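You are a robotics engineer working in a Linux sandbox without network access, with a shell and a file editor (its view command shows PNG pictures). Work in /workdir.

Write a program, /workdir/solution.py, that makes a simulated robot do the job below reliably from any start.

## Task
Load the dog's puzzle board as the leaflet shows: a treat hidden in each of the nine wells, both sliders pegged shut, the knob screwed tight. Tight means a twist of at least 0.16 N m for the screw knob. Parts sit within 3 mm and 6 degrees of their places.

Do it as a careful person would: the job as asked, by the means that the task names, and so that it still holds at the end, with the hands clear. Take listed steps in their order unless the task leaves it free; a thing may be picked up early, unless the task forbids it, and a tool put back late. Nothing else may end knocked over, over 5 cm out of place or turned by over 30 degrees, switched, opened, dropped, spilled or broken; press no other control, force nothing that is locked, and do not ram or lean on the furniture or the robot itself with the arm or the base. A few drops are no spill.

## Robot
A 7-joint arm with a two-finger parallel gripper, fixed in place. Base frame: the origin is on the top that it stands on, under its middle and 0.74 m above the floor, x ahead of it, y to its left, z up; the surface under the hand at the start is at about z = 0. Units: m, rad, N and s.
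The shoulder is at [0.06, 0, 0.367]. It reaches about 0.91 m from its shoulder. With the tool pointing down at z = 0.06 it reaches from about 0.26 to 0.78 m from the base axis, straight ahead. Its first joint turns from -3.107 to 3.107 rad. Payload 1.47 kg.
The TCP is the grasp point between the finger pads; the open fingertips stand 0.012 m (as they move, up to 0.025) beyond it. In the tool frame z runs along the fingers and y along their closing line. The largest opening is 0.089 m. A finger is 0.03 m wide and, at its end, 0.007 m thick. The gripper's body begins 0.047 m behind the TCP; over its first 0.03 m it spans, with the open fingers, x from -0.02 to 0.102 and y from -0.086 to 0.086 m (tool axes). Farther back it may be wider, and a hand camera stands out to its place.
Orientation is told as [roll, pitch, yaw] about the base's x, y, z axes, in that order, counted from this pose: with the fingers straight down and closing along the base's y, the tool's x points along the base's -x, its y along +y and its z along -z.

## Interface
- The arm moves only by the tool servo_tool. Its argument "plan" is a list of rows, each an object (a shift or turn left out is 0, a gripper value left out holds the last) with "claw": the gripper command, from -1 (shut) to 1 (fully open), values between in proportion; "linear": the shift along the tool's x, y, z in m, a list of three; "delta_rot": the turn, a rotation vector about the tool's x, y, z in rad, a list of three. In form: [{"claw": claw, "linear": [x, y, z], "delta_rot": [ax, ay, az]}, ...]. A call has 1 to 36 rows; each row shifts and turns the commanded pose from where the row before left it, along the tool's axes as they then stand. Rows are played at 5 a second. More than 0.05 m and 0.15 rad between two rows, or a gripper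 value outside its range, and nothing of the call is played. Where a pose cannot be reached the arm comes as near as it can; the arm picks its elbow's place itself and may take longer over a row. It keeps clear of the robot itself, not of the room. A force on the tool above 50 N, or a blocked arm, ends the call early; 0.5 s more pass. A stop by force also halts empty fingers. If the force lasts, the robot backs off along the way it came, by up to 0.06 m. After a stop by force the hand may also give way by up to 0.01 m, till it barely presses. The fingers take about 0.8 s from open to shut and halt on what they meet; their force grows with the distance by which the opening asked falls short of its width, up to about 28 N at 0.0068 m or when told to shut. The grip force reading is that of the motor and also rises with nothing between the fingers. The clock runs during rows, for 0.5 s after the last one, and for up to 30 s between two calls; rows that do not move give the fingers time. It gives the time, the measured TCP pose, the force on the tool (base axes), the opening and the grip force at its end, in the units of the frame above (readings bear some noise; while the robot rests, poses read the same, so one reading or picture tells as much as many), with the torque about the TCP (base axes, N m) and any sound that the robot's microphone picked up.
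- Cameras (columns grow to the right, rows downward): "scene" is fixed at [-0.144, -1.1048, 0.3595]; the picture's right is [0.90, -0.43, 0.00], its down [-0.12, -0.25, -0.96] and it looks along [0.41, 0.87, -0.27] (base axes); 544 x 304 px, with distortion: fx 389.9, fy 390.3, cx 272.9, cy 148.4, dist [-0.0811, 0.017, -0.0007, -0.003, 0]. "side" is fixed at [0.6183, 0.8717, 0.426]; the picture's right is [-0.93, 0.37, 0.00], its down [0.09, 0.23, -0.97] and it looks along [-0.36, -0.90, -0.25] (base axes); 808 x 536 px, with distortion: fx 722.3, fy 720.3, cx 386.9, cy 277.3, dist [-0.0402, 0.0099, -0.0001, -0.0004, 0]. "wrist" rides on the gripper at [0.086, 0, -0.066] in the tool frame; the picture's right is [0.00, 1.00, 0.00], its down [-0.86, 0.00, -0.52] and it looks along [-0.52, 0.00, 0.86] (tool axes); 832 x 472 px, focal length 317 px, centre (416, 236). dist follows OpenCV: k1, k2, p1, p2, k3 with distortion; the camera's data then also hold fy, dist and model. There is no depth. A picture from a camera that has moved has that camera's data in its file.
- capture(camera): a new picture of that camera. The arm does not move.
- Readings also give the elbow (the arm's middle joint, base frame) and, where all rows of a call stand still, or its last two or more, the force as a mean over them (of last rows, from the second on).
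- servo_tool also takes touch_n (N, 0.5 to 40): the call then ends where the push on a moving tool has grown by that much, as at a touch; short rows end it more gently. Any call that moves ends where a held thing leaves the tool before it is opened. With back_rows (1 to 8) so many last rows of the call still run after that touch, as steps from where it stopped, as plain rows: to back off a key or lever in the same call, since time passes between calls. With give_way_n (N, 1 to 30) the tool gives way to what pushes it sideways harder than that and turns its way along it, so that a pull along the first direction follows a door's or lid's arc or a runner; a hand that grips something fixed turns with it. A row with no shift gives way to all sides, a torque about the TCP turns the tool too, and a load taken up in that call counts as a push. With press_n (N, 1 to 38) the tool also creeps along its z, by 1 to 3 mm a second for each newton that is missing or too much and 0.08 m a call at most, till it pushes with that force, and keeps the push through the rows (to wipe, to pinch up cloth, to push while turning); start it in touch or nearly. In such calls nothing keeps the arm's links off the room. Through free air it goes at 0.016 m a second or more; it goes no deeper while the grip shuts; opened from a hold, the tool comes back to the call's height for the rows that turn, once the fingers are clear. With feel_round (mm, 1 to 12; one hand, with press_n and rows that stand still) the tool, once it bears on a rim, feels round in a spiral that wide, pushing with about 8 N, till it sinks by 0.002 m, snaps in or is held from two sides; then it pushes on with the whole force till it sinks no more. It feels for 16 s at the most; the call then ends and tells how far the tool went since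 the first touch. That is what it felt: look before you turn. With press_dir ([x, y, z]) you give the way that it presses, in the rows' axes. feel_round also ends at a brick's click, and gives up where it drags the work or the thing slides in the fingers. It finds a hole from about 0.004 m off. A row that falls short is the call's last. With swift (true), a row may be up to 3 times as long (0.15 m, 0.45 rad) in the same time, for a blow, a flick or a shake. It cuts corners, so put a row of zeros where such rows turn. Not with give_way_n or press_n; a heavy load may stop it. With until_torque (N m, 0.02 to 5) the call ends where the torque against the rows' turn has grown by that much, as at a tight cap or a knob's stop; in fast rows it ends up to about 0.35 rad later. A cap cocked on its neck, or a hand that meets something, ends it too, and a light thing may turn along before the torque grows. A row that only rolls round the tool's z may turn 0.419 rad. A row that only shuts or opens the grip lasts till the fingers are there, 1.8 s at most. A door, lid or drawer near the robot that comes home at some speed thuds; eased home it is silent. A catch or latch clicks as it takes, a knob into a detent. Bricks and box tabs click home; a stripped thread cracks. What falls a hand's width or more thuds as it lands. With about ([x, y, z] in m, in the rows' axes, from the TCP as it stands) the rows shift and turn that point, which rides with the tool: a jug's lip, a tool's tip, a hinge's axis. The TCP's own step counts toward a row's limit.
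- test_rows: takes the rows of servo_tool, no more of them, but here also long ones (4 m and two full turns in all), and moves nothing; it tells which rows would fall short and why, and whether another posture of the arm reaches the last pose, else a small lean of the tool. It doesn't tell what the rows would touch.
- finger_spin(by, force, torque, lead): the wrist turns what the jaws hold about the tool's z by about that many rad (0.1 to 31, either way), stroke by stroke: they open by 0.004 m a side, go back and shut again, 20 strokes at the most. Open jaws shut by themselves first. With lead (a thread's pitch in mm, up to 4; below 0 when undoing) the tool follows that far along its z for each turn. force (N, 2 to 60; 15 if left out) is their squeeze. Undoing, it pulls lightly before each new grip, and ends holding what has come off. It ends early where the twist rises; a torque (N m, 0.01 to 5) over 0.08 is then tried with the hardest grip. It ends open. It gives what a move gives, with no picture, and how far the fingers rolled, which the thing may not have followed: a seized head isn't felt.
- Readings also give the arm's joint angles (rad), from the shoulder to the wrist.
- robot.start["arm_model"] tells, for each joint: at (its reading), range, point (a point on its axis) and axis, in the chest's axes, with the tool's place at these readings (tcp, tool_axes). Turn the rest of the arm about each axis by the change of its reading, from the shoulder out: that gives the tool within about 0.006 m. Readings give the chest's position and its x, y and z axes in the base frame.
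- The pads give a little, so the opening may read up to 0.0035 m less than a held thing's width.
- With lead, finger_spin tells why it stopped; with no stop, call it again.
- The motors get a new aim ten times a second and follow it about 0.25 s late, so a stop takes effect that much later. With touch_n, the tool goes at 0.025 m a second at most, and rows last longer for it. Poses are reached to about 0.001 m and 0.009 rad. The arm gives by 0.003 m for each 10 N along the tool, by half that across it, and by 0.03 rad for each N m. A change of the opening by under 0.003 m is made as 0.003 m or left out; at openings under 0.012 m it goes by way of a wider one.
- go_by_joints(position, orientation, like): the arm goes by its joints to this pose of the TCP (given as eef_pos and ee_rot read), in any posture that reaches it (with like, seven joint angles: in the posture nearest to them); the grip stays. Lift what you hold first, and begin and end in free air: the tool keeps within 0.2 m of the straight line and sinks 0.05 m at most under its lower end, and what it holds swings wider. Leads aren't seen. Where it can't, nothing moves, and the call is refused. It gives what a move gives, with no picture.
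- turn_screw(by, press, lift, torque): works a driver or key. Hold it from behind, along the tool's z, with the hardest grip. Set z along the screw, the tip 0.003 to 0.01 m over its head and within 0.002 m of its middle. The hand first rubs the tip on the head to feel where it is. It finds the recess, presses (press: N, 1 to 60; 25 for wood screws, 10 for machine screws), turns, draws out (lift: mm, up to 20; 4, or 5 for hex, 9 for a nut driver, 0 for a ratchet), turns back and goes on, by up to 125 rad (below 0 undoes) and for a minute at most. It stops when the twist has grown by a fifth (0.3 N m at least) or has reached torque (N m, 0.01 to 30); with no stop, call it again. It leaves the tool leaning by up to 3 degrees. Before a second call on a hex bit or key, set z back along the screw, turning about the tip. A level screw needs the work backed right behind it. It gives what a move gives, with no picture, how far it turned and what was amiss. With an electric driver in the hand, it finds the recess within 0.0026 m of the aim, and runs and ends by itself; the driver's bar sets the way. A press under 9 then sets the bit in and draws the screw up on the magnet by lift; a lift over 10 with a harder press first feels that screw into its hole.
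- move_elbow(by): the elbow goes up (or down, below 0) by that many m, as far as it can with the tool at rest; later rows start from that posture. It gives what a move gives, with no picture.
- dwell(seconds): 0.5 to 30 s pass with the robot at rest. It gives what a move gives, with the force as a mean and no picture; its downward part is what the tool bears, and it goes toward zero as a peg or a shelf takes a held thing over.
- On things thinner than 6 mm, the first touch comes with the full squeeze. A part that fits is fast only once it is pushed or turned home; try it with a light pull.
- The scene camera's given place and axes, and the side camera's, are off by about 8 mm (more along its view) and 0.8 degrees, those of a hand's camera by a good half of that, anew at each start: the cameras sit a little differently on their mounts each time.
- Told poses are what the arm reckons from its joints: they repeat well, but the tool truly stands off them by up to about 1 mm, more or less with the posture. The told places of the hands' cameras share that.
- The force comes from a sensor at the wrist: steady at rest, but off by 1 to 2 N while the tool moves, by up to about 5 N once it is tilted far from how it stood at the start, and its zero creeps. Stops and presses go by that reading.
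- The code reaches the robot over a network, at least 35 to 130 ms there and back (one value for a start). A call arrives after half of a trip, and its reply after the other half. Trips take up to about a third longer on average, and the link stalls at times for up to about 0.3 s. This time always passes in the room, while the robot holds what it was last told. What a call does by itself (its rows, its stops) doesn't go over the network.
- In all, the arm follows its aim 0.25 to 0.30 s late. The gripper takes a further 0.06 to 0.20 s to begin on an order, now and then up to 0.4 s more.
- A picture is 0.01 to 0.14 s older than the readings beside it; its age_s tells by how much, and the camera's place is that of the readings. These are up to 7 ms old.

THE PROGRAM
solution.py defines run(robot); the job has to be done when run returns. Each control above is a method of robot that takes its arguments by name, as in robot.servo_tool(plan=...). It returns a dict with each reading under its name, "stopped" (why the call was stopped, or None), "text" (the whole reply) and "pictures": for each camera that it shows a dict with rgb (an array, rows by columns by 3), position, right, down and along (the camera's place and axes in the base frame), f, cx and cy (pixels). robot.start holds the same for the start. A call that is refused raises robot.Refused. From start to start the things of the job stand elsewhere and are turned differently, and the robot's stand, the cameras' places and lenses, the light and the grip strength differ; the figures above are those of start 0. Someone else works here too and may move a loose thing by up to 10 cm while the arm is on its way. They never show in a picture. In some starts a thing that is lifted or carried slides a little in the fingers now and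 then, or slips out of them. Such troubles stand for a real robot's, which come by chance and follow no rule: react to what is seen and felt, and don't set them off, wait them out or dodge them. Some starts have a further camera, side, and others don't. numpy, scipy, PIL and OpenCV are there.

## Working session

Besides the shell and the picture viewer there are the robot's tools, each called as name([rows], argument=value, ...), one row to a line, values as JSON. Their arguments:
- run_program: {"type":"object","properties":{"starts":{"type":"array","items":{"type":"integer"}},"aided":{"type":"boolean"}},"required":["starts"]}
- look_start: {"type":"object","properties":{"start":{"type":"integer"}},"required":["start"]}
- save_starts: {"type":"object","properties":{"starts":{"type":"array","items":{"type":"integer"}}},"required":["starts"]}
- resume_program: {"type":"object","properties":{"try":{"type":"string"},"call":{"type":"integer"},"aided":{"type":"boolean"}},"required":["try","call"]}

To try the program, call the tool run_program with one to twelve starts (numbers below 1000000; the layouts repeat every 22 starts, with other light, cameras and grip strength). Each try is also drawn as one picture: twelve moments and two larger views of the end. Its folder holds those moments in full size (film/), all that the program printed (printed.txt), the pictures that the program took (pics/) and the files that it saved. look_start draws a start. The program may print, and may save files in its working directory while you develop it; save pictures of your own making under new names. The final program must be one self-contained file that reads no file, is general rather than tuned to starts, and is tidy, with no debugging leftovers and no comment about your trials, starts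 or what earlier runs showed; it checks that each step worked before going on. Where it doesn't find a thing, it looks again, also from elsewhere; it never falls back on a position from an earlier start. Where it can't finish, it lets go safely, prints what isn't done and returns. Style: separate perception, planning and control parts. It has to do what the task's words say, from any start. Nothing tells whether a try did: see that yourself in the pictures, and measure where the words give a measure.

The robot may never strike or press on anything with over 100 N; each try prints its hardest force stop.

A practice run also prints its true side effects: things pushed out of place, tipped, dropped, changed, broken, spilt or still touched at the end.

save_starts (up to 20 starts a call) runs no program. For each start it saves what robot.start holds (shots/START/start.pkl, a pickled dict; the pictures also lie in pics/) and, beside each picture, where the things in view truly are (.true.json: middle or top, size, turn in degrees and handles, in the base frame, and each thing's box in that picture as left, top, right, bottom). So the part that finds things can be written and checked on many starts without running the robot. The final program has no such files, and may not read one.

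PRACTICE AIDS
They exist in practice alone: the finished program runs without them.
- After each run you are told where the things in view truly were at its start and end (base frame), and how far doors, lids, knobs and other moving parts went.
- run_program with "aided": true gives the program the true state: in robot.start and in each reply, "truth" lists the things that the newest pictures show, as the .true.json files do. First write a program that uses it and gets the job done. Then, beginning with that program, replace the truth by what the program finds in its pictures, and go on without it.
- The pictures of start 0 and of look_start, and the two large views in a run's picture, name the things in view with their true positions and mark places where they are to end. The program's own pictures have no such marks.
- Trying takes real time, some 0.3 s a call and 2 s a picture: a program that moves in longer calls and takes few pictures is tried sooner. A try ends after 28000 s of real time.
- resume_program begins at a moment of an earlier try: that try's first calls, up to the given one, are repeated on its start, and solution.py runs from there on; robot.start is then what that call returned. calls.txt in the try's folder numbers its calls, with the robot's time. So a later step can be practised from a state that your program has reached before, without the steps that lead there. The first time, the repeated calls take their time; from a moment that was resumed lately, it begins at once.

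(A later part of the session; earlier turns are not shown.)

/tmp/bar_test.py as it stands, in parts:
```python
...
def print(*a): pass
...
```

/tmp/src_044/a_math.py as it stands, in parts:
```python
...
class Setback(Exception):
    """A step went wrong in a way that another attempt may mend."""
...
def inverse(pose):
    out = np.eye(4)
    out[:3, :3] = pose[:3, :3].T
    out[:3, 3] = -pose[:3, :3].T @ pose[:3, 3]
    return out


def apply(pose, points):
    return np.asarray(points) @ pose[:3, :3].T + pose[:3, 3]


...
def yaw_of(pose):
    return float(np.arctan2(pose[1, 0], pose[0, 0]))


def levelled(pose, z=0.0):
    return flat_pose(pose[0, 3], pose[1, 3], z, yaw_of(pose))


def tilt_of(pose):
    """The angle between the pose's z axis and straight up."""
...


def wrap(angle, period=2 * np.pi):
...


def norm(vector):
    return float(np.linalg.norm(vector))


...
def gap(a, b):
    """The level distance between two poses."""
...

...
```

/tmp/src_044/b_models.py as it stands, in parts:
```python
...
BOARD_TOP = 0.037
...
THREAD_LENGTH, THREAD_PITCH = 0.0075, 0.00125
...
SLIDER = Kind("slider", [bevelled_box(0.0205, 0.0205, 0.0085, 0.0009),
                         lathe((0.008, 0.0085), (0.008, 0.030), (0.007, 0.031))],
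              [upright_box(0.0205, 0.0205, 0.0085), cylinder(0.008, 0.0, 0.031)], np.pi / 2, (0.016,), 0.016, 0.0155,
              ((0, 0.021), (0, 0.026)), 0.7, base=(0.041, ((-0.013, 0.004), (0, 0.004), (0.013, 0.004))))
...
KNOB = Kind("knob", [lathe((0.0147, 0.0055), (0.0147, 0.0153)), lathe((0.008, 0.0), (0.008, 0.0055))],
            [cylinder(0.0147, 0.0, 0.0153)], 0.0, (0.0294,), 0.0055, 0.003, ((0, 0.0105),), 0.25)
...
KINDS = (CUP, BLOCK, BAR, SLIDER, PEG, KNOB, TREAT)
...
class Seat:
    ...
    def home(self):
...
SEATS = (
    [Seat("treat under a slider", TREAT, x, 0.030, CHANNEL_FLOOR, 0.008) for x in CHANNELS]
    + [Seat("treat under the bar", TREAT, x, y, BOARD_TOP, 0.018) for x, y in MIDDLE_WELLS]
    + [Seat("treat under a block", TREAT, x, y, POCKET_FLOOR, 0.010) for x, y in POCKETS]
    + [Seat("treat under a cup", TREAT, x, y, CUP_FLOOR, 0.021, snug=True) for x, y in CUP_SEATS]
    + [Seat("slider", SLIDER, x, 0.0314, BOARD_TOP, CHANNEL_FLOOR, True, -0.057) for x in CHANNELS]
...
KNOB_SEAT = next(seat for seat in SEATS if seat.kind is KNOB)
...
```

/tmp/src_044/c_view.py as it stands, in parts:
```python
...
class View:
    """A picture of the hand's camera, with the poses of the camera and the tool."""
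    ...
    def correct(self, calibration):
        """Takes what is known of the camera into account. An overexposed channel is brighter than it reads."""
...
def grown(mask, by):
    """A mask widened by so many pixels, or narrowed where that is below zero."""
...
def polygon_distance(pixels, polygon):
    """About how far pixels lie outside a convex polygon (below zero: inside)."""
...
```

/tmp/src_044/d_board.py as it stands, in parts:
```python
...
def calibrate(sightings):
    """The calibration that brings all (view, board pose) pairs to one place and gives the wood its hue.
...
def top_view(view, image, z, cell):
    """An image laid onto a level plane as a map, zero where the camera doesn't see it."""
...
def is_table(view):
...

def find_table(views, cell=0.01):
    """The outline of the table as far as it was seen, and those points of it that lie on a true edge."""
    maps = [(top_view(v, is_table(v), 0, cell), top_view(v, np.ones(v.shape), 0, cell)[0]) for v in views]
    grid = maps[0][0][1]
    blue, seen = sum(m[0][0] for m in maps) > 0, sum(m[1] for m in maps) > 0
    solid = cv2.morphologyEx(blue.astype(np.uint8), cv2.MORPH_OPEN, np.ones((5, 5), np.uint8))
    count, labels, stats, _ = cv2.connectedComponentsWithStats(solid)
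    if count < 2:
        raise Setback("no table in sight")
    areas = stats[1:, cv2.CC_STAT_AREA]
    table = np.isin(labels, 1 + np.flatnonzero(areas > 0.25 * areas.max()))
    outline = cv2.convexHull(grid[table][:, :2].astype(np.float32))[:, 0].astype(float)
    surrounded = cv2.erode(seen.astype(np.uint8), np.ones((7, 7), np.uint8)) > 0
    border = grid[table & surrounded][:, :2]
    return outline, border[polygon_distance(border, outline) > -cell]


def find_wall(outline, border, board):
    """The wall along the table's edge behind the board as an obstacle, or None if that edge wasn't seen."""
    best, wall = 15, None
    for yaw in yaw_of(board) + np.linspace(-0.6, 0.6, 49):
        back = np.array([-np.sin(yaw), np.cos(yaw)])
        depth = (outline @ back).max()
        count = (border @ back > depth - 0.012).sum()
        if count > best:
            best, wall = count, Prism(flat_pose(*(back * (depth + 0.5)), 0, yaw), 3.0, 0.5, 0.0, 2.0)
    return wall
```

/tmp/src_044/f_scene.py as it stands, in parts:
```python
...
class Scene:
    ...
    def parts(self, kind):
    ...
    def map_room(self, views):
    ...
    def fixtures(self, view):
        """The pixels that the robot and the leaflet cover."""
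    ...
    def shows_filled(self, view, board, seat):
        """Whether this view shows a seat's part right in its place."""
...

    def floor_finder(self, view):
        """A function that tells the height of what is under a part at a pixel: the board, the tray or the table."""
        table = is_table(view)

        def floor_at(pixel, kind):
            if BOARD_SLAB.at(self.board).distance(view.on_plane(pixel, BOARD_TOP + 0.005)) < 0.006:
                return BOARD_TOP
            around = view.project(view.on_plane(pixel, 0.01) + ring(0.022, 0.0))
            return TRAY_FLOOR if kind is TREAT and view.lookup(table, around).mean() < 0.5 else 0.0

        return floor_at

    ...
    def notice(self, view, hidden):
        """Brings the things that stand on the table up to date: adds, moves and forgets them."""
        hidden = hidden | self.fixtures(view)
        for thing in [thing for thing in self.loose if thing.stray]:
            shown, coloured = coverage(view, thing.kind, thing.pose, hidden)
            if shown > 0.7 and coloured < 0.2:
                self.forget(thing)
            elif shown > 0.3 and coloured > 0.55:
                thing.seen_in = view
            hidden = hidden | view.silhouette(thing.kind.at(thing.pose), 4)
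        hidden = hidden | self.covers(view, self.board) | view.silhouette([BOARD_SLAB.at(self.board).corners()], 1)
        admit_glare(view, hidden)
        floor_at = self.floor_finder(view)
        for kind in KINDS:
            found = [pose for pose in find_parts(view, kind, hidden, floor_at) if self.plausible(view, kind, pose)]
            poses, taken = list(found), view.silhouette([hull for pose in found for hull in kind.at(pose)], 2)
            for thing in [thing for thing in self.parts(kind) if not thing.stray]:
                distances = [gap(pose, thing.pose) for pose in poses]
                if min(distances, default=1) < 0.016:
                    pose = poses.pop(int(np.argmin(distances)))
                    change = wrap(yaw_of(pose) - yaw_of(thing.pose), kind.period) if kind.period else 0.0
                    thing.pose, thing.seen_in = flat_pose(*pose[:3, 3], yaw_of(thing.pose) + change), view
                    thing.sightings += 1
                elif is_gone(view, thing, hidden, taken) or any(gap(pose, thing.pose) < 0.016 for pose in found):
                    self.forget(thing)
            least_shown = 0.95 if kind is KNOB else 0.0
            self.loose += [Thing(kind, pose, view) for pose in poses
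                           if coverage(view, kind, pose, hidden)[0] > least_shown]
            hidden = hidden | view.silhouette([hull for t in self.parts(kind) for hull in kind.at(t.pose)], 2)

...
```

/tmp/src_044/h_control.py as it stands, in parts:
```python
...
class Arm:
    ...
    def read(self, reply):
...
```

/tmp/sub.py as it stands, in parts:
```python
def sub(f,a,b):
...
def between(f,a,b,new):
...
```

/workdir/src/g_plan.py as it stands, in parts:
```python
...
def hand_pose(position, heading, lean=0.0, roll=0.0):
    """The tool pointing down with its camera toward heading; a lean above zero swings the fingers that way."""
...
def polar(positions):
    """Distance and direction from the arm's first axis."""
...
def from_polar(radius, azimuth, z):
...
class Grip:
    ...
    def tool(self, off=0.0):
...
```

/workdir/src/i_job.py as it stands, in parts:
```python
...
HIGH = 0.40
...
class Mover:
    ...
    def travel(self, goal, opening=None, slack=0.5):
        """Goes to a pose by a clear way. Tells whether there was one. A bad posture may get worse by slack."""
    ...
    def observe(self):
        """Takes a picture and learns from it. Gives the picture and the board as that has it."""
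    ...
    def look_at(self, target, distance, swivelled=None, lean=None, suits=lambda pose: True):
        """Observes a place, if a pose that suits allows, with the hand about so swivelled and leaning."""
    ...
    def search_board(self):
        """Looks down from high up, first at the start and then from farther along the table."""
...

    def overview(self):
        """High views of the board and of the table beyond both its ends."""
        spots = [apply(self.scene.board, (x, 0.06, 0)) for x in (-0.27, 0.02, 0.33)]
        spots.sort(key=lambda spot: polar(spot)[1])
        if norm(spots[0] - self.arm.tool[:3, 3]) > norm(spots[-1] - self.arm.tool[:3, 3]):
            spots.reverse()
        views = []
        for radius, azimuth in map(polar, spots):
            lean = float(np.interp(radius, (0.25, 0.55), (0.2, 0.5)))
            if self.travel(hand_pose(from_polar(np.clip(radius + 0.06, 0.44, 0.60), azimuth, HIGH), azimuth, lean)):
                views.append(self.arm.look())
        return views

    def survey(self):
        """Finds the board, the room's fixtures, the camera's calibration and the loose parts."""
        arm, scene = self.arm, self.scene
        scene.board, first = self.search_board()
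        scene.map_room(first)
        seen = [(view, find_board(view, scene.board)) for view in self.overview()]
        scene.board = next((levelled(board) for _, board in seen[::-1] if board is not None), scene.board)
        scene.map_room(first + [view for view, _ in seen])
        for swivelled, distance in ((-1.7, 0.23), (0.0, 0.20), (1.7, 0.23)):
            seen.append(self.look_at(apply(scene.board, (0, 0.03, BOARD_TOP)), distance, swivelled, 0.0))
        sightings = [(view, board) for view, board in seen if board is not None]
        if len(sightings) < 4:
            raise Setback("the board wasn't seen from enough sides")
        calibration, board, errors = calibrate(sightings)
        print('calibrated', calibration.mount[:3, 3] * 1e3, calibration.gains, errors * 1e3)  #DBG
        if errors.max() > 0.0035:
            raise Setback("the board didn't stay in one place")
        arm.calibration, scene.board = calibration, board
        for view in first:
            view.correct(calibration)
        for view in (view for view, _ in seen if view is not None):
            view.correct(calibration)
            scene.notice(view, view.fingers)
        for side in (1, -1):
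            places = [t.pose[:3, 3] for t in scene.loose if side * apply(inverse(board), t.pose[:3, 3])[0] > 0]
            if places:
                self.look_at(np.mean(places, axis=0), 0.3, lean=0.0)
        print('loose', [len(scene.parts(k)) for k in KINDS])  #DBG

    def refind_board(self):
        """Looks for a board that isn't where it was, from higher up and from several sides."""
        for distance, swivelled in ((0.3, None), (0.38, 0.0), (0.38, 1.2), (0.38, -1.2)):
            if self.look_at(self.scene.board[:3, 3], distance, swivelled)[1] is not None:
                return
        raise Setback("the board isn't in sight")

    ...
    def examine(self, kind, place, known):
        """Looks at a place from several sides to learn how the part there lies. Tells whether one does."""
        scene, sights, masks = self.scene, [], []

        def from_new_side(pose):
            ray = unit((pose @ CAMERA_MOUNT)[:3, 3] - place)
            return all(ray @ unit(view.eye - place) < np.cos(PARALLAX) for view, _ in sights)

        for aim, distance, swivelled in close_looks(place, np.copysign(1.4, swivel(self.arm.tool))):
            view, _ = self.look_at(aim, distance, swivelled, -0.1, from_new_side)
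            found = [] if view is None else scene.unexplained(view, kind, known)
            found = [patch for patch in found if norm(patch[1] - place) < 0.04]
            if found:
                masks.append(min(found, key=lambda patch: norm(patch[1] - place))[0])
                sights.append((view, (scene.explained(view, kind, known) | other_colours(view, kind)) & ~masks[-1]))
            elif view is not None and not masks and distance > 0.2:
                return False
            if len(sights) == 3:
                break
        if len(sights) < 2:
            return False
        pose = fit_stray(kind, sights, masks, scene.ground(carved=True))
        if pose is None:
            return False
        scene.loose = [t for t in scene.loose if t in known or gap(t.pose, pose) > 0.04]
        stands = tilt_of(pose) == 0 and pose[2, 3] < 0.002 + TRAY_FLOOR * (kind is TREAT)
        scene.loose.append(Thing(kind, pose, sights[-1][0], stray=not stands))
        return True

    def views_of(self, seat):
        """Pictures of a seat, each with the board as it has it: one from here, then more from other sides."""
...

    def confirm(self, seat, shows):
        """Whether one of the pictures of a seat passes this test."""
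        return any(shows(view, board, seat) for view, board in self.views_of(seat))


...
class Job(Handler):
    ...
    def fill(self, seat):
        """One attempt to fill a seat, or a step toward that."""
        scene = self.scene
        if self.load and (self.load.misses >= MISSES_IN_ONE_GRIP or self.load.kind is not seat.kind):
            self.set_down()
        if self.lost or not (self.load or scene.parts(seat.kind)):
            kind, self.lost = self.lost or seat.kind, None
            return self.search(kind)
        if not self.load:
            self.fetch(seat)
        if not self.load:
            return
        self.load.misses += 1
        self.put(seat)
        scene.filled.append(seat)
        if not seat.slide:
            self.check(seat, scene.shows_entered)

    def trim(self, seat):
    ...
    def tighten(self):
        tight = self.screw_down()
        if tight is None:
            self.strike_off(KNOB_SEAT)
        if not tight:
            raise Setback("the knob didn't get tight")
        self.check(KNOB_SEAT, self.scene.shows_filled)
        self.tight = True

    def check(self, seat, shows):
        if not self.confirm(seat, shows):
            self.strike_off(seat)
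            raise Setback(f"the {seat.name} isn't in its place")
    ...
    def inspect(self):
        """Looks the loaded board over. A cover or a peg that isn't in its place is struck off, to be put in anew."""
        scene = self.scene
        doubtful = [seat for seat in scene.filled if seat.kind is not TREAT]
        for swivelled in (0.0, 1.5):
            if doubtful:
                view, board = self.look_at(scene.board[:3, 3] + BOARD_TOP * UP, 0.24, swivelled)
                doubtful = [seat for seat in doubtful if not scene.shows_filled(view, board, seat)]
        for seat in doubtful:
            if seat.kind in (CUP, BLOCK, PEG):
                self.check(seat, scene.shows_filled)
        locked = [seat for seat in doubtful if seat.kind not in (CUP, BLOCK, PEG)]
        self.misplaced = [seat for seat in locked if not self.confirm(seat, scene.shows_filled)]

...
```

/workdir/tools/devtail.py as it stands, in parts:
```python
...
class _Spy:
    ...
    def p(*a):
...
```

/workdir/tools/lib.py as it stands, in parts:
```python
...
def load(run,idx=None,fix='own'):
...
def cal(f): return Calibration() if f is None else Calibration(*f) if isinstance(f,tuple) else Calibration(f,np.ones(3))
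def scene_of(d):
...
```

```bash
cd /workdir && cat > /tmp/e2.py <<'EOF'
exec(open('/tmp/sub.py').read())
between('d_board.py','def find_table(views, cell=0.01):','def find_wall','''def blue_areas(views, cell=0.01):
    """The wide blue areas that these views show, each as a mask of a grid on the table's plane, and that grid."""
    maps = [top_view(view, is_table(view), 0, cell) for view in views]
    blue = sum(image for image, _ in maps) > 0
    count, labels = cv2.connectedComponents(grown(grown(blue, -2), 2).astype(np.uint8))
    return [labels == label for label in range(1, count)], maps[0][1][..., :2]


def convex_outline(points):
    return cv2.convexHull(points.astype(np.float32))[:, 0].astype(float)


def find_table(views, cell=0.01):
    """The outline of the table as far as it was seen, and those points of it that lie on a true edge."""
    areas, grid = blue_areas(views, cell)
    if not areas:
        raise Setback("no table in sight")
    largest = max(area.sum() for area in areas)
    table = np.any([area for area in areas if area.sum() > 0.25 * largest], axis=0)
    outline = convex_outline(grid[table])
    seen = sum(top_view(view, np.ones(view.shape), 0, cell)[0] for view in views) > 0
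    border = grid[table & grown(seen, -3)]
    return outline, border[polygon_distance(border, outline) > -cell]


def widen_table(outline, view):
    """The table's outline with those blue areas of a further view added that adjoin it."""
    areas, grid = blue_areas([view])
    adjoining = [grid[area] for area in areas if polygon_distance(grid[area], outline).min() < 0.05]
    return convex_outline(np.vstack([outline] + adjoining))


''')
sub('f_scene.py','''        """Brings the things that stand on the table up to date: adds, moves and forgets them."""
        hidden = hidden | self.fixtures(view)
''','''        """Brings the things that stand on the table up to date: adds, moves and forgets them."""
        self.table = widen_table(self.table, view)
        hidden = hidden | self.fixtures(view)
''')
between('i_job.py','    def overview(self):','    def refind_board','''    def overview(self):
        """High views of the board and of the table beyond both its ends, each with the board as it has it."""
        spots = [apply(self.scene.board, (x, 0.06, 0)) for x in (-0.27, 0.02, 0.33)]
        spots.sort(key=lambda spot: polar(spot)[1])
        if norm(spots[0] - self.arm.tool[:3, 3]) > norm(spots[-1] - self.arm.tool[:3, 3]):
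            spots.reverse()
        for spot in spots:
            radius, azimuth = polar(spot)
            lean = float(np.interp(radius, (0.25, 0.55), (0.2, 0.5)))
            pose = hand_pose(from_polar(np.clip(radius + 0.06, 0.44, 0.60), azimuth, HIGH), azimuth, lean)
            view, board = self.observe() if self.travel(pose) else self.look_at(spot, 0.4)
            if view is not None:
                yield view, board

    def survey(self):
        """Finds the board, the room's fixtures, the camera's calibration and the loose parts."""
        arm, scene = self.arm, self.scene
        scene.board, first = self.search_board()
        scene.map_room(first)
        seen = list(self.overview())
        scene.board = next((levelled(board) for _, board in seen[::-1] if board is not None), scene.board)
        scene.map_room(first + [view for view, _ in seen])
        for swivelled, distance in ((-1.7, 0.23), (0.0, 0.20), (1.7, 0.23)):
            seen.append(self.look_at(apply(scene.board, (0, 0.03, BOARD_TOP)), distance, swivelled, 0.0))
        sightings = [(view, board) for view, board in seen if board is not None]
        if len(sightings) < 4:
            raise Setback("the board wasn't seen from enough sides")
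        calibration, board, errors = calibrate(sightings)
        print('calibrated', calibration.mount[:3, 3] * 1e3, calibration.gains, errors * 1e3)  #DBG
        if any(error > max(0.0035, 0.012 * gap(view.pose, board)) for error, (view, _) in zip(errors, sightings)):
            raise Setback("the board didn't stay in one place")
        arm.calibration, scene.board = calibration, board
        for view in first:
            view.correct(calibration)
        for view in (view for view, _ in seen if view is not None):
            view.correct(calibration)
            scene.notice(view, view.fingers)
        for side in (1, -1):
            places = [t.pose[:3, 3] for t in scene.loose if side * apply(inverse(board), t.pose[:3, 3])[0] > 0]
            self.look_at(np.mean(places, axis=0) if places else apply(board, (0.3 * side, 0, 0)), 0.3, lean=0.0)
        print('loose', [len(scene.parts(k)) for k in KINDS])  #DBG

''')
sub('i_job.py','''        scene.loose = [t for t in scene.loose if t in known or gap(t.pose, pose) > 0.04]
        stands =''','''        scene.loose = [t for t in scene.loose if t in known or gap(t.pose, pose) > 0.04]
        seat = scene.seat_at(kind, pose)
        if seat is not None:
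            scene.filled.append(seat)
            return True
        stands =''')
sub('f_scene.py','''    def floor_finder(self, view):''','''    def seat_at(self, kind, pose):
        """The seat, so far taken for empty, that a part at this pose sits in, or None."""
        for seat in (seat for seat in SEATS if seat.kind is kind and seat not in self.filled):
            error = inverse(self.board @ seat.home()) @ pose
            above = THREAD_LENGTH * (kind is KNOB)
            turned = seat.keyed and abs(wrap(yaw_of(error), kind.period)) > 0.09
            if norm(error[:2, 3]) < 0.0026 and error[2, 3] < above + 0.002 and tilt_of(error) < 0.06 and not turned:
                return seat
        return None

    def floor_finder(self, view):''')
sub('i_job.py','''        if not seat.slide:
            self.check(seat, scene.shows_entered)
''','''        if seat.kind not in (SLIDER, KNOB):
            self.check(seat)
''')
sub('i_job.py','''        self.check(KNOB_SEAT, self.scene.shows_filled)
        self.tight = True

    def check(self, seat, shows):
        if not self.confirm(seat, shows):
''','''        self.tight = True

    def check(self, seat):
        if not self.confirm(seat):
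''')
sub('i_job.py','self.check(seat, scene.shows_filled)','self.check(seat)')
sub('i_job.py','not self.confirm(seat, scene.shows_filled)]','not self.confirm(seat)]')
sub('i_job.py','''    def confirm(self, seat, shows):
        """Whether one of the pictures of a seat passes this test."""
        return any(shows(view, board, seat) for view, board in self.views_of(seat))''','''    def confirm(self, seat):
        """Whether one of the pictures of a seat shows its part in its place."""
        return any(self.scene.shows_filled(view, board, seat) for view, board in self.views_of(seat))''')
EOF
python3 /tmp/e2.py && grep -n "shows_entered\|def gap\|def wrap" -A2 src/*.py | head -40
cat > /tmp/tw.py <<'EOF'
exec(open('/workdir/tools/lib.py').read())
import os
for run in sorted(glob.glob('runs/04[14]_start*')+glob.glob('runs/034_start*')):
    L=pickle.load(open(run+'/views.pkl','rb'))
    k=next(i for i,d in enumerate(L) if d['fix'] and d['fix'][0] is not None)
    s=scene_of(L[k]['state']);t0=s.table;t=t0;hist=[]
    old=t0; new=find_table(s.overviews)[0]
    area=lambda p:cv2.contourArea(p.astype(np.float32))
    for i,d in enumerate(L[1:],1):
        T=d['told'];v=View(dict(rgb=cv2.imdecode(d['jpg'],1),right=T[:3,0],down=T[:3,1],along=T[:3,2],position=T[:3,3],f=d['focal'][0],cx=416.,cy=236.),d['opening'],cal(L[k]['fix']))
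        t=widen_table(t,v)
        if i in(2,5): hist.append(round(area(t),2))
    inv=inverse(s.board);loc=lambda p:apply(inv,np.c_[p,0*p[:,0]])[:,:2]
    print(run[5:],'%.2f %.2f'%(area(t0),area(new)),hist,'%.2f'%area(t),'box',loc(t0).min(0).round(2),loc(t0).max(0).round(2),'->',loc(t).min(0).round(2),loc(t).max(0).round(2),'wall',s.wall and round(s.wall.distance(np.c_[t,0*t[:,0]+.1]).min(),2))
    del L
EOF
time python3 /tmp/tw.py
```

```text
src/a_math.py:77:def wrap(angle, period=2 * np.pi):
src/a_math.py-78-    return (angle + period / 2) % period - period / 2
src/a_math.py-79-
--
src/a_math.py:89:def gap(a, b):
src/a_math.py-90-    """The level distance between two poses."""
src/a_math.py-91-    return norm(a[:2, 3] - b[:2, 3])
--
src/f_scene.py:100:    def shows_entered(self, view, board, seat):
src/f_scene.py-101-        """The same, but a slider may be anywhere in its channel and the knob anywhere on its post."""
src/f_scene.py-102-        if seat.slide:
--
src/i_job.py:226:                if seat.kind is kind and seat not in scene.filled and scene.shows_entered(view, board, seat):
src/i_job.py-227-                    return scene.filled.append(seat)
src/i_job.py-228-            known = [thing for thing in scene.loose if thing in known or thing.kind is not kind]
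034_start1009 0.99 1.01 [1.0, 1.01] 1.07 box [-0.66 -0.41] [0.67 0.46] -> [-0.66 -0.46] [0.68 0.46] wall -0.01
034_start1031 0.99 1.01 [1.0, 1.01] 1.08 box [-0.66 -0.4 ] [0.67 0.45] -> [-0.67 -0.46] [0.68 0.45] wall -0.0
034_start1032 1.03 1.04 [1.04, 1.04] 1.14 box [-0.63 -0.36] [0.67 0.47] -> [-0.63 -0.48] [0.68 0.48] wall -0.01
034_start1045 1.02 1.05 [1.02, 1.06] 1.09 box [-0.65 -0.36] [0.64 0.47] -> [-0.66 -0.36] [0.66 0.48] wall -0.01
034_start1079 1.07 1.05 [1.07, 1.07] 1.13 box [-0.63 -0.44] [0.68 0.42] -> [-0.63 -0.5 ] [0.7  0.42] wall -0.0
034_start173 1.02 1.00 [1.03, 1.03] 1.10 box [-0.68 -0.41] [0.68 0.46] -> [-0.68 -0.46] [0.68 0.46] wall 0.0
041_start2000 1.06 1.04 [1.07, 1.07] 1.29 box [-0.63 -0.38] [0.69 0.49] -> [-0.63 -0.61] [0.72 0.49] wall 0.0
041_start2009 0.90 0.91 [0.91, 0.92] 1.07 box [-0.63 -0.39] [0.64 0.53] -> [-0.66 -0.39] [0.66 0.53] wall 0.0
041_start2010 1.05 1.05 [1.06, 1.06] 1.10 box [-0.66 -0.36] [0.65 0.49] -> [-0.67 -0.36] [0.66 0.49] wall 0.0
044_start2011 1.00 0.95 [1.0, 1.01] 1.04 box [-0.67 -0.38] [0.65 0.49] -> [-0.68 -0.38] [0.65 0.49] wall 0.0
044_start2012 1.07 1.05 [1.08, 1.08] 1.19 box [-0.68 -0.48] [0.69 0.5 ] -> [-0.68 -0.5 ] [0.72 0.5 ] wall -0.0
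044_start2013 1.04 1.04 [1.04, 1.05] 1.10 box [-0.67 -0.36] [0.63 0.48] -> [-0.67 -0.41] [0.64 0.48] wall 0.0
044_start2014 0.99 0.99 [0.99, 1.0] 1.09 box [-0.72 -0.38] [0.7  0.58] -> [-0.72 -0.5 ] [0.73 0.58] wall 0.0
044_start2015 1.07 1.04 [1.07, 1.07] 1.09 box [-0.69 -0.46] [0.67 0.5 ] -> [-0.69 -0.46] [0.67 0.51] wall -0.0
044_start2016 0.97 0.97 [0.97, 0.98] 1.07 box [-0.66 -0.4 ] [0.61 0.48] -> [-0.68 -0.4 ] [0.62 0.48] wall 0.0
044_start2017 1.01 1.01 [1.01, 1.02] 1.08 box [-0.67 -0.43] [0.7  0.45] -> [-0.67 -0.48] [0.72 0.45] wall 0.0
044_start2018 0.63 0.63 [0.64, 0.81] 0.99 box [-0.26 -0.48] [0.68 0.42] -> [-0.6  -0.48] [0.73 0.55] wall -0.01
044_start2019 1.05 1.05 [1.05, 1.05] 1.09 box [-0.7  -0.42] [0.66 0.5 ] -> [-0.7  -0.42] [0.68 0.53] wall -0.0
044_start2020 1.02 1.04 [1.03, 1.03] 1.21 box [-0.71 -0.53] [0.69 0.52] -> [-0.73 -0.6 ] [0.69 0.54] wall -0.01
044_start2021 1.03 1.01 [1.03, 1.03] 1.09 box [-0.67 -0.42] [0.69 0.47] -> [-0.67 -0.46] [0.7  0.47] wall 0.0
044_start2031 0.90 0.90 [0.91, 0.93] 1.05 box [-0.63 -0.39] [0.64 0.51] -> [-0.66 -0.39] [0.66 0.52] wall -0.01
real	0m41.955s
user	0m41.905s
sys	0m1.194s
```

```bash
cd /workdir && cat > /tmp/e3.py <<'EOF'
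exec(open('/tmp/sub.py').read())
sub('i_job.py','''        if any(error > max(0.0035, 0.012 * gap(view.pose, board)) for error, (view, _) in zip(errors, sightings)):
''','''        distances = np.array([norm(view.eye - board[:3, 3]) for view, _ in sightings])
        if (errors > np.maximum(0.0035, 0.012 * distances)).any():
''')
EOF
python3 /tmp/e3.py; tools/build.sh final && python3 /tmp/lint.py; tools/build.sh; cat dev.py
```

```text
2619 solution.py
once: []
attrs: set()
Counter({115: 52, 120: 7})
2715 solution.py
```

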